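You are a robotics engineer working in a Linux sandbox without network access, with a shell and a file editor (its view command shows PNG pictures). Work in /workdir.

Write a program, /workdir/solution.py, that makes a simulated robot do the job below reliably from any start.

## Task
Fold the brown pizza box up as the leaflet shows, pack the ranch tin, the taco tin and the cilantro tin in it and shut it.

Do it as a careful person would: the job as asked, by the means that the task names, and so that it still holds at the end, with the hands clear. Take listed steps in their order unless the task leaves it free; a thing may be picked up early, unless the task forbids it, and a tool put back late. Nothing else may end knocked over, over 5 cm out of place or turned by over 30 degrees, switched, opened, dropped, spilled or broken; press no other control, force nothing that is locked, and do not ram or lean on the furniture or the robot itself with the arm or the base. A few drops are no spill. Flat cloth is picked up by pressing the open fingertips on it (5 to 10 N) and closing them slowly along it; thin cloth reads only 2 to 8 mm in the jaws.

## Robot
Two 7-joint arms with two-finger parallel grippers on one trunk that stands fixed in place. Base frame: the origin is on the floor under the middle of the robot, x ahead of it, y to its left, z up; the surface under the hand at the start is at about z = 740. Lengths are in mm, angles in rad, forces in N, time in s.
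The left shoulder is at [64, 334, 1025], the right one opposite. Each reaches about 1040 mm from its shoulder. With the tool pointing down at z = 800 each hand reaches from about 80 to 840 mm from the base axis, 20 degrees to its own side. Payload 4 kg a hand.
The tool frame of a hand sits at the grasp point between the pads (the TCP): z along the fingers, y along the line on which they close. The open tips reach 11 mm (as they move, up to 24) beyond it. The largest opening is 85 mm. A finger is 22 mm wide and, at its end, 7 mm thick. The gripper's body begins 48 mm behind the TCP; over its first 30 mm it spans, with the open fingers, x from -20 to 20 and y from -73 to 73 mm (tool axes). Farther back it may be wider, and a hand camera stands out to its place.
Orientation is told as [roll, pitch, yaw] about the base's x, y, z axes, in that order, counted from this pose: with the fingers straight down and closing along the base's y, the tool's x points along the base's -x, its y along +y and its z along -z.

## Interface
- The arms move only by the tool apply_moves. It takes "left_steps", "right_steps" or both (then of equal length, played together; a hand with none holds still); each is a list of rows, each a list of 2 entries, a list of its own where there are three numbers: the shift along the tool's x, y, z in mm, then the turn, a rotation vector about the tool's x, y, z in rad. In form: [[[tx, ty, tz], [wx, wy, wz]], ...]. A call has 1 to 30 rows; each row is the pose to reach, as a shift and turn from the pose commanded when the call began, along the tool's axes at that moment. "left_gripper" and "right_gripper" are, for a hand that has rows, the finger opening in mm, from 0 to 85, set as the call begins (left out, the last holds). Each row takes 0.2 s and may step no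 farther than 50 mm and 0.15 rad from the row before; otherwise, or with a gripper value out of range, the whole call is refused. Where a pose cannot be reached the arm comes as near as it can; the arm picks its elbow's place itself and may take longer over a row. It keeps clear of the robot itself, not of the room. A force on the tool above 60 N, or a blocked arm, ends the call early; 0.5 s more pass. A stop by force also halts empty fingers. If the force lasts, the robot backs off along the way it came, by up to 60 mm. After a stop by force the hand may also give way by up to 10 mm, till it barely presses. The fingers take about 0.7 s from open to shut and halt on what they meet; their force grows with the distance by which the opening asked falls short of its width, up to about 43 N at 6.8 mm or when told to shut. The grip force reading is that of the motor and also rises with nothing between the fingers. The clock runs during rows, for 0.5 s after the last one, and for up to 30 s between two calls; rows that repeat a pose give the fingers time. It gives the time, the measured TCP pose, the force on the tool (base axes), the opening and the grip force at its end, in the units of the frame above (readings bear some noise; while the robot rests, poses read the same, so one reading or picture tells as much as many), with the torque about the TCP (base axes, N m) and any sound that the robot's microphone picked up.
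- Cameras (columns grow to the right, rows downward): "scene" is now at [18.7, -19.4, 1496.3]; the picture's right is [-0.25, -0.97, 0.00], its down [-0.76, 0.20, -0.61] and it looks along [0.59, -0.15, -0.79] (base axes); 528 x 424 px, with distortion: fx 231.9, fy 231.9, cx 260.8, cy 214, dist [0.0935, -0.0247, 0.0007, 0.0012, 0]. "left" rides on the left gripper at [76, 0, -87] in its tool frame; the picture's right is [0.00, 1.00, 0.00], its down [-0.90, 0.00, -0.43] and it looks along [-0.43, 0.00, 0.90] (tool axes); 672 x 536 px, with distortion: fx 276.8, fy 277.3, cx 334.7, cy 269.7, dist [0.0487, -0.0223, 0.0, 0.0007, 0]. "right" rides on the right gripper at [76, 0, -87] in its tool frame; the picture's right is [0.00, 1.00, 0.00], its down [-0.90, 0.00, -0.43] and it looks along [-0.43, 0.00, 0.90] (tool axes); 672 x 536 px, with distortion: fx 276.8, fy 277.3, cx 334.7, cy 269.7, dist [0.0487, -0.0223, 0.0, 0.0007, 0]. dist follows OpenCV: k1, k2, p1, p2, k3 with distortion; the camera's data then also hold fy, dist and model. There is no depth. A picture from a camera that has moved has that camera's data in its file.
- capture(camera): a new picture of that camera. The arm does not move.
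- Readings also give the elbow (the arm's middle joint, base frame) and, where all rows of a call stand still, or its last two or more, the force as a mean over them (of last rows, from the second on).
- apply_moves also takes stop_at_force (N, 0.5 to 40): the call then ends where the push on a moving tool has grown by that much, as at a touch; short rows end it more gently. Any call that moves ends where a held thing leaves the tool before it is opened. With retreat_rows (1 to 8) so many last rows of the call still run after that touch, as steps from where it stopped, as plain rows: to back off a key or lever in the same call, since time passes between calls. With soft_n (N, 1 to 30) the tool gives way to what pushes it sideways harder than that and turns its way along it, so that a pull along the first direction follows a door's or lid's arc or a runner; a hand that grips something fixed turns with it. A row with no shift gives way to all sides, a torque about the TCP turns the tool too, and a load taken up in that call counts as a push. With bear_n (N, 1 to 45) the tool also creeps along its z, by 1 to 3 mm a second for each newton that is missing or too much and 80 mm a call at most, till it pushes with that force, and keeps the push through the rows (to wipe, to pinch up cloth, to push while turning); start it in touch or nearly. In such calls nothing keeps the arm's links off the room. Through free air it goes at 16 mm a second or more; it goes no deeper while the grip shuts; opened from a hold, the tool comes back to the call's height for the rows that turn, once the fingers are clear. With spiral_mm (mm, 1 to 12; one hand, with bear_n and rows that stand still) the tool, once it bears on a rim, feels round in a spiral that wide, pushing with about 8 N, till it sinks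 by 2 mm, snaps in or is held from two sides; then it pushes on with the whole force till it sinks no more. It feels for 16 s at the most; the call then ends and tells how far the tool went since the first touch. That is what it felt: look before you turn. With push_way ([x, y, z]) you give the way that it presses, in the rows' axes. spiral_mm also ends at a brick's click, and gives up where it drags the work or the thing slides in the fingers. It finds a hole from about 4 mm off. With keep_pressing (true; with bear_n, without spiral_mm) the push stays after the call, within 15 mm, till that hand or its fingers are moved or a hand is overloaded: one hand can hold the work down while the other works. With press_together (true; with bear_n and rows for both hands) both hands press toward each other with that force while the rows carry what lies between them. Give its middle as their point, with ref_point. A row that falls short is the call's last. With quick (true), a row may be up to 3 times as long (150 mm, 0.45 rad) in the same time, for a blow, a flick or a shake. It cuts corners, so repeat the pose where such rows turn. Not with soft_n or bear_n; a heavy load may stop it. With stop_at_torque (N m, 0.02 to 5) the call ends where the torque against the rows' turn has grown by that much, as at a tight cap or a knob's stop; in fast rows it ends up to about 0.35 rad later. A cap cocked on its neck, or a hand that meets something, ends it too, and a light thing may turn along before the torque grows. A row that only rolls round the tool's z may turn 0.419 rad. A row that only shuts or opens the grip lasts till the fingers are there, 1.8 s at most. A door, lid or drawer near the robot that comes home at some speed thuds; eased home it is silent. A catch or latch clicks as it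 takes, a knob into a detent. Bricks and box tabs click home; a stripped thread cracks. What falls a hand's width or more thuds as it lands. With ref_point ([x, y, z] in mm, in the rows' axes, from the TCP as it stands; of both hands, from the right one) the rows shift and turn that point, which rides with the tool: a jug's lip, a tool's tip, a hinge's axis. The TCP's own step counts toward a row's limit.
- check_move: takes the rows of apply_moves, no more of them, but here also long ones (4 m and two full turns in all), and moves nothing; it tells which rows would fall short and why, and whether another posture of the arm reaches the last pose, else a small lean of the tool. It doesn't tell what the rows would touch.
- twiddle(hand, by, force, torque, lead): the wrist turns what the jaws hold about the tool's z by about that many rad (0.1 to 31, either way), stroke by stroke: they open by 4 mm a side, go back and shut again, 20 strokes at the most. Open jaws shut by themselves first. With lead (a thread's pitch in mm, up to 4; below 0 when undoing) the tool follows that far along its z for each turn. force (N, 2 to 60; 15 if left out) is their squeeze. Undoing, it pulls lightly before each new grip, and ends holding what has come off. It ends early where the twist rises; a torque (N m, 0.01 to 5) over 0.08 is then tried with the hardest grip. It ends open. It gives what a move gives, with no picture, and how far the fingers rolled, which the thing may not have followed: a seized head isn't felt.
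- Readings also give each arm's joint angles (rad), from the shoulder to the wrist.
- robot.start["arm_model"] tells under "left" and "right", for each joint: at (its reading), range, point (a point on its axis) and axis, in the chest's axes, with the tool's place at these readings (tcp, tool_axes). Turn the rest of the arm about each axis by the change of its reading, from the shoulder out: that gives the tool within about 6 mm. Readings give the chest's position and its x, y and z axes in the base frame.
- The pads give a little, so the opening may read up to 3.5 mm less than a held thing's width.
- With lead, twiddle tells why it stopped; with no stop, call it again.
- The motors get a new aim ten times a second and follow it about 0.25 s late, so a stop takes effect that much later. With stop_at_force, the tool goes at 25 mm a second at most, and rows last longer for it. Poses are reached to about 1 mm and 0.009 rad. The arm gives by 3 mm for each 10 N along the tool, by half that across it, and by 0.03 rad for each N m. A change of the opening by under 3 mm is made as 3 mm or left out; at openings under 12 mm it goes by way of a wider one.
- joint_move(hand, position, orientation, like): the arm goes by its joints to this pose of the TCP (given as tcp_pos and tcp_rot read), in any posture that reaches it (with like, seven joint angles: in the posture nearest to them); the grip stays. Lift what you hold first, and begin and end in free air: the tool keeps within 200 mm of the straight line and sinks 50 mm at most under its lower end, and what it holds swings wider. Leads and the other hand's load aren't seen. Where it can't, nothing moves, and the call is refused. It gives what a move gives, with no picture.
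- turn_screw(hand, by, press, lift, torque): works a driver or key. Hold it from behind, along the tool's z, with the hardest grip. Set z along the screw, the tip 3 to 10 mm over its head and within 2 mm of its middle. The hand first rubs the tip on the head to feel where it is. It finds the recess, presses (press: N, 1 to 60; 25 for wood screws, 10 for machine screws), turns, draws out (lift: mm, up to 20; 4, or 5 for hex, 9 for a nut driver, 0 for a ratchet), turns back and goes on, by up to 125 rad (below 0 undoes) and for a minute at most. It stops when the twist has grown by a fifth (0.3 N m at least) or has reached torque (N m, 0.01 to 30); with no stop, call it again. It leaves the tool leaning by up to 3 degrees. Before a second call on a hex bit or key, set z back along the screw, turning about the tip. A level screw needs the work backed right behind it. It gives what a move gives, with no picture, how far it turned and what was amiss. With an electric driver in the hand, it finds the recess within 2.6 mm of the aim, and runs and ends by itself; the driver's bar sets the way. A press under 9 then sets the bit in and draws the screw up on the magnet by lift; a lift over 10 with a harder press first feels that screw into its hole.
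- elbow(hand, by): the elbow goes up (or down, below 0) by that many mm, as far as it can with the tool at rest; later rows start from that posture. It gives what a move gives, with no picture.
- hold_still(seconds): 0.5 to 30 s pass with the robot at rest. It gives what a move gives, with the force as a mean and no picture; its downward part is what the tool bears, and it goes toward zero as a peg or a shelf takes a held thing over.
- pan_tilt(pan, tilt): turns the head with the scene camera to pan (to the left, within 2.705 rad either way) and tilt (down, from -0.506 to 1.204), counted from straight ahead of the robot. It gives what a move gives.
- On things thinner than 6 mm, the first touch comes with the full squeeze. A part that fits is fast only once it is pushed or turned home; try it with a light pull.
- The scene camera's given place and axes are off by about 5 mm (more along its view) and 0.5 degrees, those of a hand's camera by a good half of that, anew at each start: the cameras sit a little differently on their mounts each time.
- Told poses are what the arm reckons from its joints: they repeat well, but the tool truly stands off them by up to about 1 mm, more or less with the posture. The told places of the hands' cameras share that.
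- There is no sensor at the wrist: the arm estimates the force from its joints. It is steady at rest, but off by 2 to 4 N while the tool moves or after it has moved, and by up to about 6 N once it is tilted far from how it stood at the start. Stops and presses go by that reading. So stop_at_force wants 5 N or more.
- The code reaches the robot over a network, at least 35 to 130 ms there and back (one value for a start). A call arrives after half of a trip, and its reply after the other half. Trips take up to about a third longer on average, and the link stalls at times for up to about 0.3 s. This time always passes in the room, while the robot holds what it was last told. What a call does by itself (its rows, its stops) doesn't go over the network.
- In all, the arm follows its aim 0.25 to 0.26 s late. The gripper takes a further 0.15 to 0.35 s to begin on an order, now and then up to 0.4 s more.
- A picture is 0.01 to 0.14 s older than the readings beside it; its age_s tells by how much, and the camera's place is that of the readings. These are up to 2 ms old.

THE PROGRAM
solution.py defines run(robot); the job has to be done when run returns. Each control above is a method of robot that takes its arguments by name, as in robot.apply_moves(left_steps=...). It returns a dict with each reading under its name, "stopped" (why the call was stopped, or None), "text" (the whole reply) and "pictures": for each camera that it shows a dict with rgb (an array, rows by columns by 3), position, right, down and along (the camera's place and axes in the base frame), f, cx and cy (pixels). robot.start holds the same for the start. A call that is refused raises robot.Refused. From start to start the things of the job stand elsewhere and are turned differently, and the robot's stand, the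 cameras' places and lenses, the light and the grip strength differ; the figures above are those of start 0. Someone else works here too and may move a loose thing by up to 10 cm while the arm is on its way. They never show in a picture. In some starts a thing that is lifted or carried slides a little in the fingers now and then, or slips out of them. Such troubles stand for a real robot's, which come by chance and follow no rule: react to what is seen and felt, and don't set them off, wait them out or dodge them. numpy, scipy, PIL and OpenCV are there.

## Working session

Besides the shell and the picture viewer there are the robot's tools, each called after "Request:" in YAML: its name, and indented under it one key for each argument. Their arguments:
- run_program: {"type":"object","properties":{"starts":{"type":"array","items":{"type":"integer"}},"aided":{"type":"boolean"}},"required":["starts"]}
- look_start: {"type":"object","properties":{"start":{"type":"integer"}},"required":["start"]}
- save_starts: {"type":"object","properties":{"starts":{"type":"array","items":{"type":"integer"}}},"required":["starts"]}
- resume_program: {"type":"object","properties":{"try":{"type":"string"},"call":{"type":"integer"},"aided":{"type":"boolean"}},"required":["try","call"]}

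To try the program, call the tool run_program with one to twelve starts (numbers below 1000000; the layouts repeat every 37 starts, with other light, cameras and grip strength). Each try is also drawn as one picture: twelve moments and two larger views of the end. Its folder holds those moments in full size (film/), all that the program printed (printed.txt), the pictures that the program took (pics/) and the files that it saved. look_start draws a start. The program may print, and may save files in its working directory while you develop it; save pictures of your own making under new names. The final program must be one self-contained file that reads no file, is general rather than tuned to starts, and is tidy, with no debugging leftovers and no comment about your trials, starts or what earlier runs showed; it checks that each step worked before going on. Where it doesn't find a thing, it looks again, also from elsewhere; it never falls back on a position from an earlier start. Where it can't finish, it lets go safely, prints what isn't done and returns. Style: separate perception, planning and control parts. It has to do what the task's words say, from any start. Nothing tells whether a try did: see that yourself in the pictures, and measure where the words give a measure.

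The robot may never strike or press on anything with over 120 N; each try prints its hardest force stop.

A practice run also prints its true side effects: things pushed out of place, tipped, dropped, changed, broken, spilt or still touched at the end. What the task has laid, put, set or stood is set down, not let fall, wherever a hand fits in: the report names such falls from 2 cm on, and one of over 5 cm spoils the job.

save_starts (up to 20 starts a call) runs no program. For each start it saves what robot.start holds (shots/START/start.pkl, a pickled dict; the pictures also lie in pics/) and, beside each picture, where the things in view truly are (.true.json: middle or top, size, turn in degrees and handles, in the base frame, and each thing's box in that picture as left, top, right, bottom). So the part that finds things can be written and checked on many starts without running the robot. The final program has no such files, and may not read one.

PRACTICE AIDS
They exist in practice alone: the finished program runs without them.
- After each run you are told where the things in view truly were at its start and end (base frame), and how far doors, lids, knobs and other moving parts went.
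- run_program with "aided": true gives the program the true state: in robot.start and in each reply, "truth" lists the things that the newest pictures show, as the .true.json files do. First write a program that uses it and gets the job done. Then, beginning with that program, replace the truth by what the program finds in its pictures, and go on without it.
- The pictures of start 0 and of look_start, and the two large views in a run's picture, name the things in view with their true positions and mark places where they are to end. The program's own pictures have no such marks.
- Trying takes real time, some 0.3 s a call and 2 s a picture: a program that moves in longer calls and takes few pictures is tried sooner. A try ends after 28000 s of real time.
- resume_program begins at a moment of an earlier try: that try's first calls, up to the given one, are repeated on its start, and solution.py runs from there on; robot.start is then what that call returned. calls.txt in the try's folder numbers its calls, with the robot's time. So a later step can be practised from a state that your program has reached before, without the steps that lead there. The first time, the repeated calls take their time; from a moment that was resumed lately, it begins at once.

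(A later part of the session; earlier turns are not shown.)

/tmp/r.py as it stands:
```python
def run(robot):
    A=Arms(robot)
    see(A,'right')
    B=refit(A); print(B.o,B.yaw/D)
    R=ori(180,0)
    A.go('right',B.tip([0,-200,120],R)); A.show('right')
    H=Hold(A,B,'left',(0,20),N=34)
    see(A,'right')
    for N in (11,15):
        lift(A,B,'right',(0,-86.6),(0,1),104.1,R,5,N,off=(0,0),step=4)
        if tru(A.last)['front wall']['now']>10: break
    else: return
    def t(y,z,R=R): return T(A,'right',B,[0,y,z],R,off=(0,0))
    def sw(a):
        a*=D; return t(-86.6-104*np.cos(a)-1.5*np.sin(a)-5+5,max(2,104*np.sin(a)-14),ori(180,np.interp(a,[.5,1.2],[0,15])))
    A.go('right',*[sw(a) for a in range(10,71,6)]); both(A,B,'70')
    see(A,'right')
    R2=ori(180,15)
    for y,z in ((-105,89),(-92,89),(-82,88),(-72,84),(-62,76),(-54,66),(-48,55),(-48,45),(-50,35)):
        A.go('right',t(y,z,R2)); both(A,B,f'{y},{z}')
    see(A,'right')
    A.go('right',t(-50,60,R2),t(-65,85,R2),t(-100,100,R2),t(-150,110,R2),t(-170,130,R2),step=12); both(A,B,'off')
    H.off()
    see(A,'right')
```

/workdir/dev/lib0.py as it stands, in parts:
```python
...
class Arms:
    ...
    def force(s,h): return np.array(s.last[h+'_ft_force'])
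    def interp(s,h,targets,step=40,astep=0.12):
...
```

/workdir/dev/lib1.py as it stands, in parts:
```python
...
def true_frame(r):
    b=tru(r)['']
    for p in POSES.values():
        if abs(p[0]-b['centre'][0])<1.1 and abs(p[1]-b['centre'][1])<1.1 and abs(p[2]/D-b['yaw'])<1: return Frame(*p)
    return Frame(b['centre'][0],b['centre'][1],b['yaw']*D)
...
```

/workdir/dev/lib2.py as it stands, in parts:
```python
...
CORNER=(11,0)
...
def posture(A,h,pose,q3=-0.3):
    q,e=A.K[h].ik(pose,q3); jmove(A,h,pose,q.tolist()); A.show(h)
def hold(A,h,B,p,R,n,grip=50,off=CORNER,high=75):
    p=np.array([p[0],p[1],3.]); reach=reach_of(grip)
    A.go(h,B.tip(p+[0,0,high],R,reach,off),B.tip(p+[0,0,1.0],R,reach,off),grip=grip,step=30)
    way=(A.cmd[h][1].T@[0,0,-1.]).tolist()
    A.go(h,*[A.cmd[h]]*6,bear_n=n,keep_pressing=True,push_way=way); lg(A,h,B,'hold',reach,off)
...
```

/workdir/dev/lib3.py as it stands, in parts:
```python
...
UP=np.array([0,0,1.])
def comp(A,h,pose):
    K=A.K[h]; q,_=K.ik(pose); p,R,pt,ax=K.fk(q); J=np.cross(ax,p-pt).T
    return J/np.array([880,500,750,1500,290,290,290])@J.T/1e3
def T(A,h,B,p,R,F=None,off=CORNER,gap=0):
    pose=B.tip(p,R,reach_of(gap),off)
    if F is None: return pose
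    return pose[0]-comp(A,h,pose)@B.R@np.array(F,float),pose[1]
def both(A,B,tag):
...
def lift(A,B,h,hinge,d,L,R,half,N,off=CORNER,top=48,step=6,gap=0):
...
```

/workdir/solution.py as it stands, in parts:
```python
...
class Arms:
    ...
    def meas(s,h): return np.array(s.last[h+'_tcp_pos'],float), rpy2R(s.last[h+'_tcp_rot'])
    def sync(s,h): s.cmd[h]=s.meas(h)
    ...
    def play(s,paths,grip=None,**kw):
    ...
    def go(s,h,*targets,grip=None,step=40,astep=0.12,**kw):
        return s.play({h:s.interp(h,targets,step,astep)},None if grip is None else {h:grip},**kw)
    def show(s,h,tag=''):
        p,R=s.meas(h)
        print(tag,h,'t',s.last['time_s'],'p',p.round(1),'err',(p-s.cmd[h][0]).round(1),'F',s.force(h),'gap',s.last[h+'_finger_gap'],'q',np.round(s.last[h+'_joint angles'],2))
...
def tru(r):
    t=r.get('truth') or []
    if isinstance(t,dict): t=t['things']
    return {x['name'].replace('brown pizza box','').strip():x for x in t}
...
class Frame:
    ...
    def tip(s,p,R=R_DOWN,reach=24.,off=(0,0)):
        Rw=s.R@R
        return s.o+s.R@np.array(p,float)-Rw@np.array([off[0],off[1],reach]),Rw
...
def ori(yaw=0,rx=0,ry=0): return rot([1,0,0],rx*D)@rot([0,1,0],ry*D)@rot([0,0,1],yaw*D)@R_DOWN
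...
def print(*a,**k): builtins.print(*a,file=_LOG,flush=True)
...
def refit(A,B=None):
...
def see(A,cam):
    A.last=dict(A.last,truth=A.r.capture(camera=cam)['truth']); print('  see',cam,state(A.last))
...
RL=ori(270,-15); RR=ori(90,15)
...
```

Request:
resume_program:
  try: "runs/018_start24"
  call: 39
  aided: true

```text
start 24: the program ran to its end; ended at 213 s after 50 calls; force stops 0; side effects: none; picture: runs/021_start24/film.png
truly, at the start (base frame, mm): brown pizza box middle [517.0, 32.0, 741.0], turned -2.0 degrees; ranch tin middle [513.0, -328.0, 758.0], turned -118.0 degrees; brown pizza box inside top [517.0, 33.0, 743.0], turned -2.0 degrees; taco tin middle [602.0, -349.0, 758.0], turned -111.0 degrees; cilantro tin middle [678.0, -400.0, 758.0], turned -104.0 degrees; brown pizza box left side middle [401.0, 36.0, 741.0], turned to 0.0 degrees (shut 90.0, open 0.0); brown pizza box left front ear middle [397.0, -76.0, 741.0], turned to -0.0 degrees (shut 90.0, open 0.0); brown pizza box left back ear middle [405.0, 147.0, 741.0], turned to 0.0 degrees (shut 90.0, open 0.0); brown pizza box front wall middle [513.0, -80.0, 741.0], turned to -0.0 degrees (shut 90.0, open 0.0); brown pizza box wall top middle [512.0, -107.0, 741.0], turned to -0.0 degrees (shut 90.0, open 0.0); brown pizza box inner wall middle [511.0, -135.0, 741.0], turned to 0.0 degrees (shut 90.0, open 0.0); brown pizza box back wall middle [521.0, 143.0, 741.0], turned to -0.0 degrees (shut 90.0, open 0.0); seasoning board middle [599.0, -357.0, 744.0], turned -113.0 degrees; brown pizza box right side middle [633.0, 27.0, 741.0], turned to 0.0 degrees (shut 90.0, open 0.0); brown pizza box left lid wing middle [419.0, 256.0, 741.0], turned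 to 0.0 degrees (shut 90.0, open 0.0); brown pizza box right front ear middle [629.0, -85.0, 741.0], turned to -0.0 degrees (shut 90.0, open 0.0)
truly, at the end (base frame, mm): brown pizza box middle [505.0, -10.0, 742.0], turned 1.0 degrees; ranch tin middle [513.0, -328.0, 758.0], turned -118.0 degrees; brown pizza box inside top [505.0, -8.0, 743.0], turned 1.0 degrees; taco tin middle [602.0, -349.0, 758.0], turned -111.0 degrees; cilantro tin middle [678.0, -400.0, 758.0], turned -104.0 degrees; brown pizza box left front ear middle [425.0, -98.0, 778.0], turned to 84.3 degrees (shut 90.0, open 0.0); brown pizza box right front ear middle [588.0, -95.0, 778.0], turned to 84.0 degrees (shut 90.0, open 0.0); brown pizza box lid flap middle [499.0, 309.0, 742.0], turned to 0.1 degrees (shut 90.0, open 0.0); brown pizza box front wall middle [507.0, -121.0, 742.0], turned to 0.0 degrees (shut 90.0, open 0.0); brown pizza box wall top middle [508.0, -149.0, 742.0], turned to -0.0 degrees (shut 90.0, open 0.0); brown pizza box inner wall middle [509.0, -177.0, 742.0], turned to -0.0 degrees (shut 90.0, open 0.0); brown pizza box left side middle [399.0, -12.0, 762.0], turned to 54.6 degrees (shut 90.0, open 0.0); brown pizza box right side middle [611.0, -8.0, 762.0], turned to 55.6 degrees (shut 90.0, open 0.0); brown pizza box lid middle [501.0, 207.0, 741.0], turned to 0.0 degrees (shut 90.0, open 0.0); brown pizza box right lid wing middle [607.0, 213.0, 742.0], turned to 1.0 degrees (shut 90.0, open 0.0); brown pizza box left back ear middle [420.0, 74.0, 777.0], turned to 84.3 degrees (shut 90.0, open 0.0)
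truly, parts that move: brown pizza box left side turns from 90 (shut) to 0 (open) degrees: 0 at the start, 0 to 54.6 on the way, 54.6 at the end; brown pizza box left front ear turns from 90 (shut) to 0 (open) degrees: -0 at the start, -0 to 84.8 on the way, 84.3 at the end; brown pizza box left back ear turns from 90 (shut) to 0 (open) degrees: 0 at the start, 0 to 84.6 on the way, 84.3 at the end; brown pizza box front wall turns from 90 (shut) to 0 (open) degrees: -0 at the start, -0 to 0.1 on the way, 0 at the end; brown pizza box wall top turns from 90 (shut) to 0 (open) degrees: -0 at the start, -0 to -0 on the way, -0 at the end; brown pizza box inner wall turns from 90 (shut) to 0 (open) degrees: 0 at the start, 0 to 0 on the way, -0 at the end; brown pizza box back wall turns from 90 (shut) to 0 (open) degrees: -0 at the start, -0 to 0.1 on the way, -0 at the end; brown pizza box right side turns from 90 (shut) to 0 (open) degrees: 0 at the start, 0 to 55.6 on the way, 55.6 at the end
```

```bash
cd /workdir && ./L
```

```text
/workdir/runs/021_start24
  see right box 514,32,741 y-3 t0 Ls=55 Lfe=85 Rfe=84 Lbe=85 Rbe=85
[514.23685056  32.2941357  740.        ] -2.9675022063984002
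STOP stopped in row 9 (right hand): the arm was blocked; the commanded pose is now the measured one
hold | l [  0.4 300.1 126.7] F[-1.  1.  2.] g0 | r [  1.  178.4   2.5] F[0. 1. 2.] g0 | box 514,32,742 y-3 t0 Ls=55 Rs=56 Lfe=85 Rfe=84 Lbe=85 Rbe=85 t 105.4 
STOP stopped in row 3 (right hand): the arm was blocked; the commanded pose is now the measured one
hold | t 107.1 
 right t 107.1 p [523.6 213.3 768.7] err [0. 0. 0.] F [-0.2  0.9  2.6] gap 0.0 q [ 0.7   1.07 -0.2   1.09 -0.    0.72 -2.39]
  see left box 515,32,742 y-3 t0 Ls=55 Rs=56 Lfe=85 Rfe=84 Lbe=85 Rbe=85
pad 9
 down | l [105.3 244.6   2.5] F[3. 0. 6.] g51 | 515,32,742 t 110.2 
 lifted | l [ 71. 245.  31.] F[1. 1. 1.] g50 | 513,32,741 y-1 Lbe=84 Rw=1 t 113.4 
 let go | l [108.6 245.2   4.2] F[1. 0. 1.] g50 | t 115.1 
pad 13
 down | l [104.8 245.3   2.6] F[ 3. -0.  5.] g51 | t 117.1 
 lifted | l [ 53.7 245.1  29.1] F[1. 0. 2.] g50 | 512,30,741 y0 t 120.2 
 let go | l [109.  245.3   5.1] F[-0.  1.  1.] g50 | t 122.3 
pad 18
 down | l [104.8 245.3   2.6] F[2. 0. 6.] g51 | t 124.3 
 lifted | l [ 43.5 244.9  28.5] F[-0.  1.  1.] g50 | 510,28,741 y2 t 127.4 
 let go | l [108.6 245.9   4.5] F[ 0.  0. -0.] g50 | t 129.6 
  see left box 510,28,742 y2 t0 Ls=55 Rs=56 Lfe=84 Rfe=84 Lbe=84 Rbe=85 Rw=1
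back 14
 down | l [-136.5  244.3    2.6] F[-4.  0. 12.] g0 | 511,28,742 Lfe=84 t 136.8 
 lifted | l [-62.  247.   35.9] F[1. 0. 0.] g0 | t 140.0 
 let go | l [-139.7  244.5    3. ] F[2. 1. 1.] g0 | t 142.3 
back 18
 down | l [-136.3  244.9    2.6] F[-4.  1. 10.] g0 | t 144.2 
 lifted | l [-53.8 249.   36. ] F[ 1. -0.  0.] g0 | t 147.4 
 let go | l [-139.6  244.7    3.1] F[2. 1. 1.] g0 | t 149.9 
back 22
 down | l [-134.6  245.     2.5] F[-1.  0.  8.] g0 | t 151.9 
 lifted | l [-43.9 249.3  37.4] F[ 0.  0. -1.] g0 | t 155.0 
 let go | l [-140.1  244.1    3. ] F[ 3. -0.  1.] g0 | t 157.8 
 over | l [-61.  244.9   7.1] F[1. 0. 2.] g0 | t 162.2 
 dwell 5 | t 167.7 
 back | l [-119.2  244.1   19.3] F[1. 1. 1.] g0 | t 169.8 
  see left box 511,28,742 y2 t0 Ls=55 Rs=56 Lfe=84 Rfe=84 Lbe=84 Rbe=85 Rw=1
side 18
 down | l [ -1.  361.2   0.5] F[-1.  3.  5.] g0 | t 173.9 
 lifted | l [  0.1 298.5  31.7] F[1. 1. 1.] g0 | 508,7,742 y1 t 177.1 
 let go | l [ -0.6 367.1   3.2] F[-0. -0.  2.] g0 | t 179.4 
side 22
 down | l [ -1.1 361.5   0.5] F[1. 3. 5.] g0 | t 181.4 
 lifted | l [  0.4 282.6  31.6] F[0. 1. 1.] g0 | 507,-3,742 t 184.5 
 let go | l [  0.1 366.7   2.3] F[2. 0. 0.] g0 | t 187.1 
side 26
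 down | l [ -0.3 361.2   0.3] F[1. 2. 7.] g0 | t 189.0 
 lifted | l [  0.7 273.9  30. ] F[ 0. -0.  2.] g0 | 505,-10,742 t 192.1 
 let go | l [ -0.2 366.7   3. ] F[ 1. -0.  1.] g0 | t 194.9 
 over | l [ -1.2 288.8   6.4] F[ 0. -0.  2.] g0 | t 199.2 
 dwell 5 | t 204.8 
 back | l [ -0.3 346.3  18.1] F[1. 2. 2.] g0 | t 206.7 
  see left box 505,-10,742 y1 t0 Ls=55 Rs=56 Lfe=84 Rfe=84 Lbe=84 Rw=1
```

```bash
cd /workdir && cat >> dev/lib3.py <<'EOF'
class Hold:
    def __init__(s,A,B,h,p,N=40,side=(0,0),high=75):
        s.A,s.B,s.h=A,B,h; s.R=RL if h=='left' else RR; s.p=np.array([p[0],p[1],2.5])
        t=lambda dz:T(A,h,B,s.p+UP*dz,s.R)
        A.go(h,t(high),t(15),t(4),t(-1),grip=0)
        p0,Rw=A.cmd[h]; c=-comp(A,h,(p0,Rw))@B.R@[side[0],side[1],N]*[.8,.8,0]
        A.play({h:[(p0+c*k,Rw) for k in (0,.2,.5,.75,.9,1,1,1,1)]},bear_n=N,keep_pressing=True,push_way=(Rw.T@-UP).tolist()); both(A,B,'hold')
        s.at=A.meas(h)[0]; assert not A.last['stopped']
    def drift(s): return (s.B.R.T@(s.A.meas(s.h)[0]-s.at))*[1,1,0]
    def off(s,up=85):
        A,h=s.A,s.h; A.sync(h); p,R=A.cmd[h]
        A.go(h,*[(p+UP*z,R) for z in (10,25,50)]); print('unhold err',(A.meas(h)[0]-A.cmd[h][0]).round(1)); A.sync(h)
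        A.go(h,T(A,h,s.B,s.p+UP*up,s.R))
def ang(A,k): return tru(A.last).get(k,{'now':-1})['now']
EOF
sed -n '/^def run/,$p' solution.py | python3 -c "
import sys
s=sys.stdin.read()
s=s.replace('N=44)','N=42,side=(-6,0))').replace('''    A.go('left',B.tip([130,260,110],RL),B.tip([-130,260,110],RL)); see(A,'left')''','''    A.go('left',B.tip([130,260,110],RL),B.tip([-130,260,110],RL)); H.off(20); see(A,'left'); B=refit(A); H=Hold(A,B,'right',(0,180),42,(6,0),20)''')
s=s.replace('''    R=ori(270,2)''','''    H.off(20); B=refit(A); H=Hold(A,B,'right',(0,195),42,(0,-6),20); R=ori(270,2)''')
s=s.replace('''    if ang(A,'right lid wing')>10:
        A.go''','''    if ang(A,'right lid wing')<10: lift(A,B,'left',(87,245),(-1,0),41,RL,5,22)
    assert ang(A,'right lid wing')>10
    if 1:
        A.go''')
print(s)" > /tmp/r.py; ./mk < /tmp/r.py
```

```text
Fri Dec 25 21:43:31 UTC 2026
```

Request:
resume_program:
  try: "runs/018_start24"
  call: 39
  aided: true

```text
start 24: the program crashed; ended at 108 s after 5 calls; force stops 0; side effects: kit box lid is still touched; picture: runs/022_start24/film.png
truly, at the start (base frame, mm): brown pizza box middle [517.0, 32.0, 741.0], turned -2.0 degrees; ranch tin middle [513.0, -328.0, 758.0], turned -118.0 degrees; brown pizza box inside top [517.0, 33.0, 743.0], turned -2.0 degrees; taco tin middle [602.0, -349.0, 758.0], turned -111.0 degrees; cilantro tin middle [678.0, -400.0, 758.0], turned -104.0 degrees; brown pizza box left side middle [401.0, 36.0, 741.0], turned to 0.0 degrees (shut 90.0, open 0.0); brown pizza box left front ear middle [397.0, -76.0, 741.0], turned to -0.0 degrees (shut 90.0, open 0.0); brown pizza box left back ear middle [405.0, 147.0, 741.0], turned to 0.0 degrees (shut 90.0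, open 0.0); brown pizza box front wall middle [513.0, -80.0, 741.0], turned to -0.0 degrees (shut 90.0, open 0.0); brown pizza box wall top middle [512.0, -107.0, 741.0], turned to -0.0 degrees (shut 90.0, open 0.0); brown pizza box inner wall middle [511.0, -135.0, 741.0], turned to 0.0 degrees (shut 90.0, open 0.0); brown pizza box back wall middle [521.0, 143.0, 741.0], turned to -0.0 degrees (shut 90.0, open 0.0); seasoning board middle [599.0, -357.0, 744.0], turned -113.0 degrees; brown pizza box right side middle [633.0, 27.0, 741.0], turned to 0.0 degrees (shut 90.0, open 0.0); brown pizza box left lid wing middle [419.0, 256.0, 741.0], turned to 0.0 degrees (shut 90.0, open 0.0); brown pizza box right front ear middle [629.0, -85.0, 741.0], turned to -0.0 degrees (shut 90.0, open 0.0)
truly, at the end (base frame, mm): brown pizza box middle [514.0, 33.0, 741.0], turned -3.0 degrees; ranch tin middle [513.0, -328.0, 758.0], turned -118.0 degrees; brown pizza box inside top [514.0, 34.0, 743.0], turned -3.0 degrees; brown pizza box lid middle [525.0, 250.0, 741.0], turned to -0.0 degrees (shut 90.0, open 0.0); brown pizza box back wall middle [520.0, 144.0, 742.0], turned to -0.0 degrees (shut 90.0, open 0.0); brown pizza box right lid wing middle [631.0, 248.0, 742.0], turned to 0.3 degrees (shut 90.0, open 0.0); brown pizza box left lid wing middle [419.0, 258.0, 742.0], turned to 0.3 degrees (shut 90.0, open 0.0); brown pizza box right back ear middle [601.0, 114.0, 777.0], turned to 85.0 degrees (shut 90.0, open 0.0); brown pizza box left back ear middle [435.0, 122.0, 777.0], turned to 84.6 degrees (shut 90.0, open 0.0); brown pizza box lid flap middle [530.0, 351.0, 741.0], turned to 0.1 degrees (shut 90.0, open 0.0); brown pizza box right side middle [620.0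, 27.0, 762.0], turned to 55.6 degrees (shut 90.0, open 0.0); brown pizza box left side middle [409.0, 38.0, 762.0], turned to 54.6 degrees (shut 90.0, open 0.0); brown pizza box right front ear middle [591.0, -57.0, 778.0], turned to 84.4 degrees (shut 90.0, open 0.0); brown pizza box left front ear middle [428.0, -49.0, 778.0], turned to 84.7 degrees (shut 90.0, open 0.0); brown pizza box front wall middle [509.0, -79.0, 742.0], turned to 0.1 degrees (shut 90.0, open 0.0); brown pizza box wall top middle [508.0, -106.0, 742.0], turned to -0.0 degrees (shut 90.0, open 0.0)
truly, parts that move: brown pizza box left side turns from 90 (shut) to 0 (open) degrees: 0 at the start, 0 to 54.6 on the way, 54.6 at the end; brown pizza box left front ear turns from 90 (shut) to 0 (open) degrees: -0 at the start, -0 to 84.8 on the way, 84.7 at the end; brown pizza box left back ear turns from 90 (shut) to 0 (open) degrees: 0 at the start, 0 to 84.6 on the way, 84.6 at the end; brown pizza box front wall turns from 90 (shut) to 0 (open) degrees: -0 at the start, -0 to 0.1 on the way, 0.1 at the end; brown pizza box wall top turns from 90 (shut) to 0 (open) degrees: -0 at the start, -0 to -0 on the way, -0 at the end; brown pizza box inner wall turns from 90 (shut) to 0 (open) degrees: 0 at the start, 0 to 0 on the way, -0 at the end; brown pizza box back wall turns from 90 (shut) to 0 (open) degrees: -0 at the start, -0 to 0.1 on the way, -0 at the end; brown pizza box right side turns from 90 (shut) to 0 (open) degrees: 0 at the start, 0 to 55.6 on the way, 55.6 at the end
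Traceback (most recent call last):
  File "solution.py", line 289, in run
    H=Hold(A,B,'right',(0,180),N=42,side=(-6,0)); A.show('right')
  File "solution.py", line 276, in __init__
    s.at=A.meas(h)[0]; assert not A.last['stopped']
                              ^^^^^^^^^^^^^^^^^^^^^
AssertionError
```

```bash
cd /workdir && ./L
```

```text
/workdir/runs/022_start24
  see right box 514,32,741 y-3 t0 Ls=55 Lfe=85 Rfe=84 Lbe=85 Rbe=85
[514.23685056  32.2941357  740.        ] -2.9675022063984002
STOP stopped in row 9 (right hand): the arm was blocked; the commanded pose is now the measured one
hold | l [  0.4 300.1 126.8] F[1. 1. 0.] g0 | r [  1.2 178.9   2.4] F[ 1. -0. -1.] g0 | box 514,32,741 y-3 t0 Ls=55 Rs=56 Lfe=85 Rfe=84 Lbe=85 Rbe=85 t 107.9 
```

```bash
cd /workdir && sed -n '/^def run/,$p' solution.py | python3 -c "
import sys
s=sys.stdin.read()
s=s.replace('N=42,side=(-6,0))','N=30,side=(-7,0))').replace('42,(6,0)','30,(7,0)').replace('42,(0,-6)','30,(0,-7)')
s=s.replace('''    H=Hold(A,B,'right',(0,180),N=30''','''    A.go('right',T(A,'right',B,[0,180,20],RR),T(A,'right',B,[0,180,2],RR))
    for N in (20,26,30,34,38,42):
        A.go('right',T(A,'right',B,[0,180,2],RR,[0,0,N]),step=8); print(N,end=' '); A.show('right')
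        if A.last['stopped']: break
    A.go('right',T(A,'right',B,[0,180,20],RR),step=15)
    H=Hold(A,B,'right',(0,180),N=30''')
print(s)" > /tmp/r.py; ./mk < /tmp/r.py
```

```text
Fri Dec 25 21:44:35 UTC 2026
```

Request:
resume_program:
  try: "runs/018_start24"
  call: 39
  aided: true

```text
start 24: the program ran to its end; ended at 264 s after 69 calls; force stops 0; side effects: none; picture: runs/023_start24/film.png
truly, at the start (base frame, mm): brown pizza box middle [517.0, 32.0, 741.0], turned -2.0 degrees; ranch tin middle [513.0, -328.0, 758.0], turned -118.0 degrees; brown pizza box inside top [517.0, 33.0, 743.0], turned -2.0 degrees; taco tin middle [602.0, -349.0, 758.0], turned -111.0 degrees; cilantro tin middle [678.0, -400.0, 758.0], turned -104.0 degrees; brown pizza box left side middle [401.0, 36.0, 741.0], turned to 0.0 degrees (shut 90.0, open 0.0); brown pizza box left front ear middle [397.0, -76.0, 741.0], turned to -0.0 degrees (shut 90.0, open 0.0); brown pizza box left back ear middle [405.0, 147.0, 741.0], turned to 0.0 degrees (shut 90.0, open 0.0); brown pizza box front wall middle [513.0, -80.0, 741.0], turned to -0.0 degrees (shut 90.0, open 0.0); brown pizza box wall top middle [512.0, -107.0, 741.0], turned to -0.0 degrees (shut 90.0, open 0.0); brown pizza box inner wall middle [511.0, -135.0, 741.0], turned to 0.0 degrees (shut 90.0, open 0.0); brown pizza box back wall middle [521.0, 143.0, 741.0], turned to -0.0 degrees (shut 90.0, open 0.0); seasoning board middle [599.0, -357.0, 744.0], turned -113.0 degrees; brown pizza box right side middle [633.0, 27.0, 741.0], turned to 0.0 degrees (shut 90.0, open 0.0); brown pizza box left lid wing middle [419.0, 256.0, 741.0], turned to 0.0 degrees (shut 90.0, open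 0.0); brown pizza box right front ear middle [629.0, -85.0, 741.0], turned to -0.0 degrees (shut 90.0, open 0.0)
truly, at the end (base frame, mm): brown pizza box middle [507.0, 19.0, 742.0], turned -1.0 degrees; ranch tin middle [513.0, -328.0, 758.0], turned -118.0 degrees; brown pizza box inside top [507.0, 21.0, 743.0], turned -1.0 degrees; taco tin middle [602.0, -349.0, 758.0], turned -111.0 degrees; cilantro tin middle [678.0, -400.0, 758.0], turned -104.0 degrees; brown pizza box lid flap middle [514.0, 314.0, 761.0], turned to 101.3 degrees (shut 90.0, open 0.0); brown pizza box right front ear middle [587.0, -69.0, 778.0], turned to 84.2 degrees (shut 90.0, open 0.0); brown pizza box wall top middle [504.0, -120.0, 742.0], turned to -0.0 degrees (shut 90.0, open 0.0); brown pizza box inner wall middle [503.0, -147.0, 742.0], turned to -0.0 degrees (shut 90.0, open 0.0); brown pizza box left front ear middle [423.0, -65.0, 778.0], turned to 84.4 degrees (shut 90.0, open 0.0); brown pizza box front wall middle [505.0, -92.0, 742.0], turned to 0.0 degrees (shut 90.0, open 0.0); brown pizza box lid middle [512.0, 236.0, 741.0], turned to 0.1 degrees (shut 90.0, open 0.0); brown pizza box right lid wing middle [598.0, 238.0, 760.0], turned to 94.8 degrees (shut 90.0, open 0.0); brown pizza box left lid wing middle [428.0, 242.0, 760.0], turned to 98.1 degrees (shut 90.0, open 0.0); brown pizza box right side middle [613.0, 17.0, 762.0], turned to 55.6 degrees (shut 90.0, open 0.0); brown pizza box left side middle [402.0, 22.0, 762.0], turned to 54.7 degrees (shut 90.0, open 0.0)
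truly, parts that move: brown pizza box left side turns from 90 (shut) to 0 (open) degrees: 0 at the start, 0 to 54.7 on the way, 54.7 at the end; brown pizza box left front ear turns from 90 (shut) to 0 (open) degrees: -0 at the start, -0 to 84.8 on the way, 84.4 at the end; brown pizza box left back ear turns from 90 (shut) to 0 (open) degrees: 0 at the start, 0 to 84.6 on the way, 84.4 at the end; brown pizza box front wall turns from 90 (shut) to 0 (open) degrees: -0 at the start, -0 to 0.1 on the way, 0 at the end; brown pizza box wall top turns from 90 (shut) to 0 (open) degrees: -0 at the start, -0 to -0 on the way, -0 at the end; brown pizza box inner wall turns from 90 (shut) to 0 (open) degrees: 0 at the start, 0 to 0 on the way, -0 at the end; brown pizza box back wall turns from 90 (shut) to 0 (open) degrees: -0 at the start, -0.2 to 0.1 on the way, -0.1 at the end; brown pizza box right side turns from 90 (shut) to 0 (open) degrees: 0 at the start, 0 to 55.6 on the way, 55.6 at the end
```

```bash
cd /workdir && ./L
```

```text
/workdir/runs/023_start24
  see right box 514,32,741 y-3 t0 Ls=55 Lfe=85 Rfe=84 Lbe=85 Rbe=85
[514.23685056  32.2941357  740.        ] -2.9675022063984002
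20
 right t 105.3 p [524.  214.8 767.9] err [ 6.5  6.8 21.8] F [ 2.   4.3 20. ] gap 0.0 q [ 0.71  1.1  -0.19  0.99 -0.    0.84 -2.4 ]
26
 right t 106.0 p [523.8 214.6 767.8] err [ 8.2  9.1 28.4] F [ 1.7  5.1 27. ] gap 0.0 q [ 0.71  1.1  -0.19  1.01 -0.    0.82 -2.4 ]
30
 right t 106.8 p [523.7 214.5 767.8] err [ 9.4 10.6 32.8] F [ 3.1  5.9 30.8] gap 0.0 q [ 0.7   1.09 -0.22  1.02  0.03  0.8  -2.42]
STOP stopped in row 1 (right hand): the arm was blocked; the commanded pose is now the measured one
34
 right t 108.0 p [523.4 213.8 768.5] err [0. 0. 0.] F [0.5 0.2 0.1] gap 0.0 q [ 0.7   1.09 -0.22  1.03  0.02  0.79 -2.42]
hold | l [ -0.1 300.1 126.9] F[-0.  1.  1.] g0 | r [  1.2 182.3   1.5] F[-3.  4. 30.] g0 | box 515,33,741 y-3 t0 Ls=55 Rs=56 Lfe=85 Rfe=84 Lbe=85 Rbe=85 t 113.8 
 right t 113.8 p [524.7 217.9 767.8] err [0. 0. 0.] F [-3.2  4.5 29.9] gap 0.0 q [ 0.71  1.1  -0.2   0.99 -0.01  0.83 -2.39]
  see left box 515,33,741 y-3 t0 Ls=55 Rs=56 Lfe=85 Rfe=84 Lbe=85 Rbe=85
pad 9
 down | l [104.3 244.9   2.7] F[3. 0. 5.] g51 | t 116.9 
 lifted | l [ 79.4 244.7  30.5] F[0. 1. 1.] g50 | 515,33,742 t 120.1 
 let go | l [109.4 245.6   5.6] F[-0. -0.  2.] g50 | t 121.6 
pad 13
 down | l [104.6 246.    2.6] F[2. 0. 5.] g51 | t 123.6 
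 lifted | l [ 79.7 245.   30.1] F[1. 1. 1.] g50 | Rw=8 t 126.7 
 let go | l [108.3 245.3   5.4] F[ 1. -1.  0.] g50 | t 128.3 
pad 18
 down | l [104.8 245.4   2.7] F[5. 0. 5.] g51 | t 130.2 
 lifted | l [ 80.3 245.5  32.9] F[9. 1. 5.] g52 | Rw=61 t 133.4 
 let go | l [103.7 244.7   3. ] F[1. 2. 6.] g51 | Rw=27 t 134.9 
 over | l [ 66.1 244.4  16.3] F[6. 2. 3.] g0 | r [ -0.4 181.5   1.5] F[-4.  3. 30.] g0 | 516,32,742 y-2 Lbe=84 Rw=146 t 143.4 
 back | l [112.3 243.8  12.5] F[ 0. -0.  1.] g0 | Rw=75 t 145.1 
 over | l [ 64.7 244.9  17.3] F[ 6. -1.  4.] g0 | Rw=147 t 147.2 
 back | l [112.7 243.5  11.8] F[1. 0. 2.] g0 | Rw=78 t 148.8 
 over | l [ 64.8 244.8  17.2] F[ 4. -0.  2.] g0 | Rw=147 t 150.9 
 dwell 3 | t 154.5 
 back | l [112.8 243.4  12.4] F[1. 0. 2.] g0 | Rw=86 t 156.2 
 over | l [ 65.1 244.4  17.2] F[ 6. -0.  4.] g0 | Rw=147 t 158.4 
 dwell 10 | t 168.9 
 back | l [112.2 244.3  12.3] F[2. 2. 1.] g0 | Rw=88 t 170.5 
 over | l [ 63.7 244.9  17.1] F[ 4. -1.  4.] g0 | Rw=149 t 172.6 
 dwell 25 | t 198.2 
 back | l [112.5 243.5  12.6] F[1. 1. 1.] g0 | Rw=89 t 199.7 
 over | l [ 55.9 245.1   6.3] F[ 6. -1.  8.] g0 | Rw=172 t 202.5 
 back | l [112.8 244.2  12.6] F[1. 0. 1.] g0 | Rw=95 t 204.4 
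unhold err [ -1.2 -10.2 -30. ]
  see left box 516,26,742 y-2 t0 Ls=55 Rs=56 Lfe=85 Rfe=84 Lbe=84 Rbe=85 Rw=95
hold | l [-130.4  280.5  105.8] F[1. 0. 1.] g0 | r [  1.2 181.4   1.4] F[ 5.  3. 30.] g0 | 516,27,742 Lfe=84 t 212.6 
back 14
 down | l [-141.   246.3   -0.1] F[-3. -0.  4.] g0 | t 214.6 
 lifted | l [-108.   248.8   33.9] F[1. 1. 0.] g0 | Lw=22 t 217.7 
 let go | l [-139.5  245.     3. ] F[0. 1. 0.] g0 | t 219.5 
 over | l [-62.8 245.    8.5] F[-3.  1.  6.] g0 | Lw=167 t 223.8 
 dwell 5 | t 229.4 
 back | l [-118.7  245.6   19.6] F[ 0.  1. -0.] g0 | Lw=98 t 231.4 
  see left box 516,27,742 y-2 t0 Ls=55 Rs=56 Lfe=84 Rfe=84 Lbe=84 Rbe=85 Lw=98 Rw=95
unhold err [-11.3  -6.7 -32.7]
hold | l [  7.3 354.1 107.7] F[ 1. -0.  1.] g0 | r [  1.3 195.8   1.5] F[ 1. -2. 31.] g0 | 510,22,741 t 239.1 
side 18
 down | l [ -0.3 361.    0.6] F[3. 3. 3.] g0 | 510,23,741 t 241.2 
 lifted | l [ -0.4 341.2  36.1] F[-1. 10. 10.] g0 | 510,22,742 flap=59 t 244.4 
 let go | l [  0.9 360.3   0.5] F[-0.  0.  4.] g0 | flap=27 t 245.9 
 over | l [  0.5 285.5   6.6] F[1. 6. 8.] g0 | r [  1.1 195.    1.5] F[-0. -5. 30.] g0 | 510,21,742 flap=172 t 250.3 
 dwell 5 | t 255.8 
 back | l [  0.6 340.2  14.4] F[ 0. -1.  0.] g0 | flap=101 t 257.8 
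unhold err [ -8.5  -5.3 -28.2]
  see left box 507,19,742 y-1 t0 Ls=55 Rs=56 Lfe=84 Rfe=84 Lw=98 Rw=95 flap=101
```

```bash
cd /workdir
python3 - <<'EOF'
s=open('/workdir/dev/lib3.py').read()
head=s[:s.index("class Hold:")]
body='''
def ang(A,k): return tru(A.last).get(k,{'now':-1})['now']
class Hold:
    def __init__(s,A,B,h,p,N=42,high=75):
        s.A,s.B,s.h=A,B,h; s.R=RL if h=='left' else RR; s.p=np.array([p[0],p[1],2.5]); s.fix=np.zeros(3)
        t=lambda dz:T(A,h,B,s.p+UP*dz,s.R)
        s.N=min(N,31/np.linalg.norm(comp(A,h,t(0))[:,2]))
        A.go(h,t(high),t(15),t(4),t(0),*[s.pose(scale=k) for k in (.33,.66,1)],grip=0)
        s.fix[:2]=np.clip(-.8*(B.R.T@A.force(h))[:2],-6,6); s.lean((0,0)); both(A,B,'hold'); assert not A.last['stopped']
    def lean(s,F):
        s.A.go(s.h,s.pose((F[0],F[1],0))); s.at=s.A.meas(s.h)[0]
    def drift(s): return (s.B.R.T@(s.A.meas(s.h)[0]-s.at))*[1,1,0]
    def pose(s,F=(0,0,0),scale=1): return T(s.A,s.h,s.B,s.p,s.R,np.array(F)+(UP*s.N+s.fix)*scale)
    def off(s,up=85):
        s.p=s.p+s.drift(); t=lambda dz:T(s.A,s.h,s.B,s.p+UP*dz,s.R)
        s.A.go(s.h,s.pose(scale=.5),t(0),t(10),t(up))
def lift(A,B,h,hinge,d,L,R,half,N,off=CORNER,top=42,step=6):
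    d=np.array([d[0],d[1],0.]); P=np.array([hinge[0],hinge[1],0.])
    t=lambda p,F=None:T(A,h,B,p,R,F,off)
    s=P-d*(L+half+7); e=P-d*(L+half)
    A.go(h,t(s+UP*75),t(s+UP*15),t(s+UP*3),t(s,UP*3),t(e-d*1,UP*3-d*2),grip=0); both(A,B,' down')
    dw=B.R@d; p0,Rw=A.cmd[h]
    c=comp(A,h,(p0,Rw))@(dw*N); c-=dw*(c@dw)
    rows=[(p0+c*k,Rw) for k in (.3,.6,.9,1,1)]
    for a in np.arange(step,top+.1,step):
        a*=D; rows.append((p0+c+dw*L*(1-np.cos(a))+UP*(L*np.sin(a)+min(3,a*30)),Rw))
    A.play({h:rows+rows[-1:]*2},bear_n=N,push_way=(Rw.T@dw).tolist()); both(A,B,' lifted')
    p,_=A.cmd[h]
    A.go(h,(p-dw*L*.15-UP*L*.12,Rw),t(s+UP*L*.5),t(s+UP*6),step=14); both(A,B,' let go')
def sweeper(A,B,h,hinge,d,L,R,half,off=CORNER):
    d=np.array([d[0],d[1],0.]); P=np.array([hinge[0],hinge[1],0.])
    def sweep(a,n):
        th=a; a=a*D; tan=d*np.sin(a)+UP*np.cos(a); rad=-d*np.cos(a)+UP*np.sin(a)
        if th<=90:
            p=P+rad*L-tan*1.5+UP*(1.5-14)-d*half; p[2]=max(p[2],1.5); F=-d*n*(1+np.cos(a))-UP*n*np.cos(a)*.3
        else:
            r=np.interp(th,[90,135,175],[L-14,L-11,L-8]); p=P+rad*r-tan*1.5+UP*1.5-d*half; F=-tan*n
        return T(A,h,B,p,R,F,off)
    return sweep
ANGS=(23,29,36,44,53,64,77,90,102,114,126,138,150,162)
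def over(A,B,h,sw,end,dwell=0):
    A.go(h,sw(16,0),sw(17,2.5),sw(18,5),*[sw(a,5) for a in ANGS if a<end-4],sw(end,5),sw(end,5)); both(A,B,' over')
    if dwell: A.last=A.r.hold_still(seconds=dwell)
    A.go(h,*[sw(a,0) for a in (155,135,115,98,80,62) if a<end-10]); p,R=A.cmd[h]; A.go(h,(p+UP*65,R)); both(A,B,' back')
def fold(A,B,H,h,key,hinge,d,L,R,half,N,end,dwell,off=CORNER):
    H.lean(np.array(d)*7)
    for i in range(2):
        lift(A,B,h,np.array(hinge)+H.drift()[:2],d,L,R,half,N+3*i,off)
        if ang(A,key)>10: break
    else: raise Exception(key)
    print('drift',H.drift().round(1))
    over(A,B,h,sweeper(A,B,h,np.array(hinge)+H.drift()[:2],d,L,R,half,off),end,dwell)
def ear(A,B,h,sx,sy,last=80):
    R=RL if h=='left' else RR
    t=lambda x,y,z=22:T(A,h,B,[sx*x,sy*y,z],R,off=(0,0))
    y0=122 if sy<0 else 117
    A.go(h,t(128,y0,85),t(128,y0),t(95,y0),t(70,108),t(57,86),t(60,62),t(72,48),*[t(last,45)]*10,step=18); both(A,B,f'ear {sx} {sy}')
    A.go(h,t(70,50),t(58,66),t(56,88),t(62,108),t(66,118),t(66,118,85),step=25); both(A,B,' off')
def nudge(A,B,sx):
    t=lambda x,z:T(A,'right',B,[sx*x,-30,z],RR)
    A.go('right',t(135,95),t(135,32),t(110,32),t(96,32),t(96,32),t(115,32),t(125,40),t(125,95),step=25); both(A,B,'nudge')
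'''
open('/workdir/dev/lib3.py','w').write(head+body)
EOF
./mk <<'EOF'
def run(robot):
    A=Arms(robot)
    B=true_frame(robot.start)
    posture(A,'left',B.tip([0,60,130],RL,11))
    posture(A,'right',B.tip([100,-100,130],RR))
    A.play({h:[A.cmd[h]]*3 for h in A.cmd},{'left':0,'right':0})
    H=Hold(A,B,'left',(0,35))
    see(A,'right')
    fold(A,B,H,'right','right side',(91.4,-20),(-1,0),49.6,RR,5,20,132,5)
    A.go('right',B.tip([100,-90,100],RR),B.tip([-150,-90,100],RR))
    see(A,'right')
    B=refit(A)
    fold(A,B,H,'right','left side',(-91.4,-20),(1,0),49.6,RR,5,20,132,5)
    A.go('right',B.tip([-130,-100,100],RR))
    H.off()
    A.go('left',B.tip([0,130,100],RL))
    see(A,'left'); B=refit(A)
    H=Hold(A,B,'right',(0,-35),N=18)
    ear(A,B,'left',1,1)
    ear(A,B,'left',-1,1)
    H.off()
    A.go('right',B.tip([0,-150,120],RR))
    H=Hold(A,B,'left',(0,35),N=25)
    see(A,'right')
    ear(A,B,'right',-1,-1); nudge(A,B,-1)
    A.go('right',B.tip([-110,-120,100],RR))
    ear(A,B,'right',1,-1); nudge(A,B,1)
    H.off()
    A.go('right',B.tip([100,-150,120],RR),B.tip([0,-200,120],ori(180,0)))
    see(A,'right')
EOF
```

```text
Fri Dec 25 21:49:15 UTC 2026
```

Request:
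run_program:
  starts: [24]
  aided: true

```text
start 24: the program crashed; ended at 37 s after 13 calls; force stops 1, the hardest at 60 N; side effects: kit box is still touched; picture: runs/024_start24/film.png
truly, at the start (base frame, mm): brown pizza box middle [517.0, 32.0, 741.0], turned -2.0 degrees; ranch tin middle [513.0, -328.0, 758.0], turned -118.0 degrees; brown pizza box inside top [517.0, 33.0, 743.0], turned -2.0 degrees; taco tin middle [602.0, -349.0, 758.0], turned -111.0 degrees; cilantro tin middle [678.0, -400.0, 758.0], turned -104.0 degrees; brown pizza box left side middle [401.0, 36.0, 741.0], turned to 0.0 degrees (shut 90.0, open 0.0); brown pizza box left front ear middle [397.0, -76.0, 741.0], turned to -0.0 degrees (shut 90.0, open 0.0); brown pizza box left back ear middle [405.0, 147.0, 741.0], turned to 0.0 degrees (shut 90.0, open 0.0); brown pizza box front wall middle [513.0, -80.0, 741.0], turned to -0.0 degrees (shut 90.0, open 0.0); brown pizza box wall top middle [512.0, -107.0, 741.0], turned to -0.0 degrees (shut 90.0, open 0.0); brown pizza box inner wall middle [511.0, -135.0, 741.0], turned to 0.0 degrees (shut 90.0, open 0.0); brown pizza box back wall middle [521.0, 143.0, 741.0], turned to -0.0 degrees (shut 90.0, open 0.0); seasoning board middle [599.0, -357.0, 744.0], turned -113.0 degrees; brown pizza box right side middle [633.0, 27.0, 741.0], turned to 0.0 degrees (shut 90.0, open 0.0); brown pizza box left lid wing middle [419.0, 256.0, 741.0], turned to 0.0 degrees (shut 90.0, open 0.0); brown pizza box right front ear middle [629.0, -85.0, 741.0], turned to -0.0 degrees (shut 90.0, open 0.0)
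truly, at the end (base frame, mm): brown pizza box middle [508.0, 35.0, 741.0], turned -4.0 degrees; ranch tin middle [513.0, -328.0, 758.0], turned -118.0 degrees; brown pizza box inside top [508.0, 37.0, 743.0], turned -4.0 degrees; taco tin middle [602.0, -349.0, 758.0], turned -111.0 degrees; cilantro tin middle [678.0, -400.0, 758.0], turned -104.0 degrees; brown pizza box right side middle [623.0, 27.0, 745.0], turned to 8.3 degrees (shut 90.0, open 0.0); brown pizza box back wall middle [516.0, 146.0, 741.0], turned to 0.0 degrees (shut 90.0, open 0.0); brown pizza box right front ear middle [615.0, -86.0, 745.0], turned to 0.3 degrees (shut 90.0, open 0.0); brown pizza box left side middle [392.0, 44.0, 742.0], turned to 0.2 degrees (shut 90.0, open 0.0); brown pizza box right back ear middle [631.0, 137.0, 746.0], turned to 1.3 degrees (shut 90.0, open 0.0); brown pizza box front wall middle [499.0, -76.0, 742.0], turned to 0.3 degrees (shut 90.0, open 0.0); brown pizza box left back ear middle [400.0, 154.0, 742.0], turned to 0.2 degrees (shut 90.0, open 0.0); pizza box leaflet middle [830.0, 46.0, 873.0], turned -93.0 degrees; brown pizza box wall top middle [497.0, -104.0, 742.0], turned to -0.0 degrees (shut 90.0, open 0.0); brown pizza box left front ear middle [384.0, -68.0, 742.0], turned to 0.0 degrees (shut 90.0, open 0.0); brown pizza box lid middle [524.0, 252.0, 741.0], turned to -0.0 degrees (shut 90.0, open 0.0)
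truly, parts that move: brown pizza box left side turns from 90 (shut) to 0 (open) degrees: 0 at the start, 0 to 0.2 on the way, 0.2 at the end; brown pizza box left front ear turns from 90 (shut) to 0 (open) degrees: -0 at the start, -0 to -0 on the way, 0 at the end; brown pizza box left back ear turns from 90 (shut) to 0 (open) degrees: 0 at the start, 0 to 0.2 on the way, 0.2 at the end; brown pizza box front wall turns from 90 (shut) to 0 (open) degrees: -0 at the start, -0 to 0.4 on the way, 0.3 at the end; brown pizza box wall top turns from 90 (shut) to 0 (open) degrees: -0 at the start, -0 to -0 on the way, -0 at the end; brown pizza box inner wall turns from 90 (shut) to 0 (open) degrees: 0 at the start, 0 to 0 on the way, -0 at the end; brown pizza box back wall turns from 90 (shut) to 0 (open) degrees: -0 at the start, -0 to 0.2 on the way, 0 at the end; brown pizza box right side turns from 90 (shut) to 0 (open) degrees: 0 at the start, 0 to 42 on the way, 8.3 at the end
Traceback (most recent call last):
  File "solution.py", line 260, in run
    fold(A,B,H,'right','right side',(91.4,-20),(-1,0),49.6,RR,5,20,132,5)
    ~~~~^^^^^^^^^^^^^^^^^^^^^^^^^^^^^^^^^^^^^^^^^^^^^^^^^^^^^^^^^^^^^^^^^
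  File "solution.py", line 240, in fold
    else: raise Exception(key)
          ^^^^^^^^^^^^^^^^^^^^
Exception: right side
```

```bash
cd /workdir && ./L
```

```text
/workdir/runs/024_start24
 left t 12.8 p [519.6  94.6 881.1] err [0. 0. 0.] F [ 1.2 -0.3  0.5] gap 85.3 q [ 0.12  0.63 -0.33  1.62 -0.07  0.83 -1.86]
 right t 18.4 p [613.3 -78.  893.7] err [0. 0. 0.] F [ 0.9  1.4 -0.9] gap 85.3 q [ 0.14  0.8  -0.3   1.24 -0.04  1.03 -1.94]
hold | l [-0.8 34.1  2.2] F[ 4. -4. 35.] g0 | r [  99.4 -110.7  127.4] F[ 1.  2. -0.] g0 | box 517,32,741 y-2 t0  t 23.6 
  see right box 517,32,741 y-2 t0 
 down | l [-0.8 34.1  2.2] F[-3. -4. 34.] g0 | r [146.8 -22.1  -0.4] F[3. 2. 4.] g0 | t 26.6 
 lifted | l [-3.6 35.6  2.1] F[-5. -0. 36.] g0 | r [127.1 -22.7  31.5] F[15. -2.  4.] g0 | 513,33,741 y-3 Rs=42 t 30.0 
 let go | r [141.6 -13.3   0.5] F[6. 3. 2.] g0 |  t 31.5 
 down | r [139.2 -11.3   0.4] F[14.  5. 10.] g0 | t 33.5 
STOP stopped in row 8 (left hand): the force on the tool passed its limit at 60 N (the readings are from after the stop); the commanded pose is now the mea
 lifted | l [-5.  36.6  2.8] F[1. 2. 3.] g0 | r [135.8 -10.2   1.9] F[-1.  3.  2.] g0 | 509,35,741 y-4 Rbe=1 t 35.4 
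 let go | r [150.6 -19.9   3.6] F[ 3.  1. -1.] g0 | 508,35,741 Rs=8 t 37.2 
```

```bash
cd /workdir && python3 - <<'EOF'
s=open('/workdir/dev/lib3.py').read()
s=s.replace("""    p,_=A.cmd[h]
    A.go(h,(p-dw*L*.15-UP*L*.12,Rw),t(s+UP*L*.5),t(s+UP*6),step=14); both(A,B,' let go')""",
"""    if not SEEN.get('txt'): SEEN['txt']=1; print([l for l in A.last['text'].split('\\n') if not l.startswith(('left_','right_','chest','truth','head'))][:6])
    p,_=A.meas(h); A.cmd[h]=(p-comp(A,h,(p,Rw))@A.force(h),Rw)
    A.go(h,(p-dw*L*.1-UP*L*.1,Rw),t(s-d*3+UP*L*.45),t(s-d*4+UP*10),step=12); print(' err',(A.meas(h)[0]-A.cmd[h][0]).round(1),end=''); A.cmd[h]=(A.meas(h)[0],Rw); both(A,B,' let go')""")
s=s.replace("A.go(h,sw(16,0),sw(17,2.5)","A.go(h,sw(14,-2),sw(16,0),sw(17,2.5)")
s=s.replace("np.clip(-.8*(B.R.T@A.force(h))[:2],-6,6); s.lean((0,0)); both","np.clip(-1.1*(B.R.T@A.force(h))[:2],-7,7); s.lean((0,0)); both")
s=s.replace("H.lean(np.array(d)*7)","H.lean(np.array(d)*9)").replace("p,N=42,high","p,N=45,high")
open('/workdir/dev/lib3.py','w').write(s)
EOF
sed -n '/^def run/,$p' solution.py | sed 's/RR,5,20,132/RR,5,18,132/' > /tmp/r.py; ./mk < /tmp/r.py
```

```text
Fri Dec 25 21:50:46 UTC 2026
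```

Request:
run_program:
  starts: [24]
  aided: true

```text
start 24: the program ran to its end; ended at 138 s after 53 calls; force stops 0; side effects: none; picture: runs/025_start24/film.png
truly, at the start (base frame, mm): brown pizza box middle [517.0, 32.0, 741.0], turned -2.0 degrees; ranch tin middle [513.0, -328.0, 758.0], turned -118.0 degrees; brown pizza box inside top [517.0, 33.0, 743.0], turned -2.0 degrees; taco tin middle [602.0, -349.0, 758.0], turned -111.0 degrees; cilantro tin middle [678.0, -400.0, 758.0], turned -104.0 degrees; brown pizza box left side middle [401.0, 36.0, 741.0], turned to 0.0 degrees (shut 90.0, open 0.0); brown pizza box left front ear middle [397.0, -76.0, 741.0], turned to -0.0 degrees (shut 90.0, open 0.0); brown pizza box left back ear middle [405.0, 147.0, 741.0], turned to 0.0 degrees (shut 90.0, open 0.0); brown pizza box front wall middle [513.0, -80.0, 741.0], turned to -0.0 degrees (shut 90.0, open 0.0); brown pizza box wall top middle [512.0, -107.0, 741.0], turned to -0.0 degrees (shut 90.0, open 0.0); brown pizza box inner wall middle [511.0, -135.0, 741.0], turned to 0.0 degrees (shut 90.0, open 0.0); brown pizza box back wall middle [521.0, 143.0, 741.0], turned to -0.0 degrees (shut 90.0, open 0.0); seasoning board middle [599.0, -357.0, 744.0], turned -113.0 degrees; brown pizza box right side middle [633.0, 27.0, 741.0], turned to 0.0 degrees (shut 90.0, open 0.0); brown pizza box left lid wing middle [419.0, 256.0, 741.0], turned to 0.0 degrees (shut 90.0, open 0.0); brown pizza box right front ear middle [629.0, -85.0, 741.0], turned to -0.0 degrees (shut 90.0, open 0.0)
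truly, at the end (base frame, mm): brown pizza box middle [513.0, 32.0, 741.0], turned -3.0 degrees; ranch tin middle [513.0, -328.0, 758.0], turned -118.0 degrees; brown pizza box inside top [513.0, 34.0, 743.0], turned -3.0 degrees; taco tin middle [602.0, -349.0, 758.0], turned -111.0 degrees; cilantro tin middle [678.0, -400.0, 758.0], turned -104.0 degrees; brown pizza box right back ear middle [588.0, 110.0, 771.0], turned to 93.3 degrees (shut 90.0, open 0.0); brown pizza box left back ear middle [447.0, 118.0, 772.0], turned to 92.5 degrees (shut 90.0, open 0.0); brown pizza box right side middle [610.0, 27.0, 766.0], turned to 77.2 degrees (shut 90.0, open 0.0); brown pizza box left side middle [416.0, 38.0, 765.0], turned to 76.6 degrees (shut 90.0, open 0.0); brown pizza box back wall middle [519.0, 143.0, 742.0], turned to 0.1 degrees (shut 90.0, open 0.0); brown pizza box inner wall middle [504.0, -134.0, 742.0], turned to -0.0 degrees (shut 90.0, open 0.0); brown pizza box right front ear middle [577.0, -54.0, 772.0], turned to 92.0 degrees (shut 90.0, open 0.0); brown pizza box left front ear middle [440.0, -46.0, 772.0], turned to 92.5 degrees (shut 90.0, open 0.0); brown pizza box wall top middle [505.0, -107.0, 742.0], turned to -0.0 degrees (shut 90.0, open 0.0); brown pizza box front wall middle [507.0, -79.0, 742.0], turned to 0.1 degrees (shut 90.0, open 0.0); brown pizza box lid middle [525.0, 249.0, 742.0], turned to -0.1 degrees (shut 90.0, open 0.0)
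truly, parts that move: brown pizza box left side turns from 90 (shut) to 0 (open) degrees: 0 at the start, 0 to 131.8 on the way, 76.6 at the end; brown pizza box left front ear turns from 90 (shut) to 0 (open) degrees: -0 at the start, -0 to 165.8 on the way, 92.5 at the end; brown pizza box left back ear turns from 90 (shut) to 0 (open) degrees: 0 at the start, -0.1 to 165.9 on the way, 92.5 at the end; brown pizza box front wall turns from 90 (shut) to 0 (open) degrees: -0 at the start, -0 to 0.2 on the way, 0.1 at the end; brown pizza box wall top turns from 90 (shut) to 0 (open) degrees: -0 at the start, -0 to -0 on the way, -0 at the end; brown pizza box inner wall turns from 90 (shut) to 0 (open) degrees: 0 at the start, 0 to 0 on the way, -0 at the end; brown pizza box back wall turns from 90 (shut) to 0 (open) degrees: -0 at the start, -0 to 0.2 on the way, 0.1 at the end; brown pizza box right side turns from 90 (shut) to 0 (open) degrees: 0 at the start, 0 to 132.6 on the way, 77.2 at the end
```

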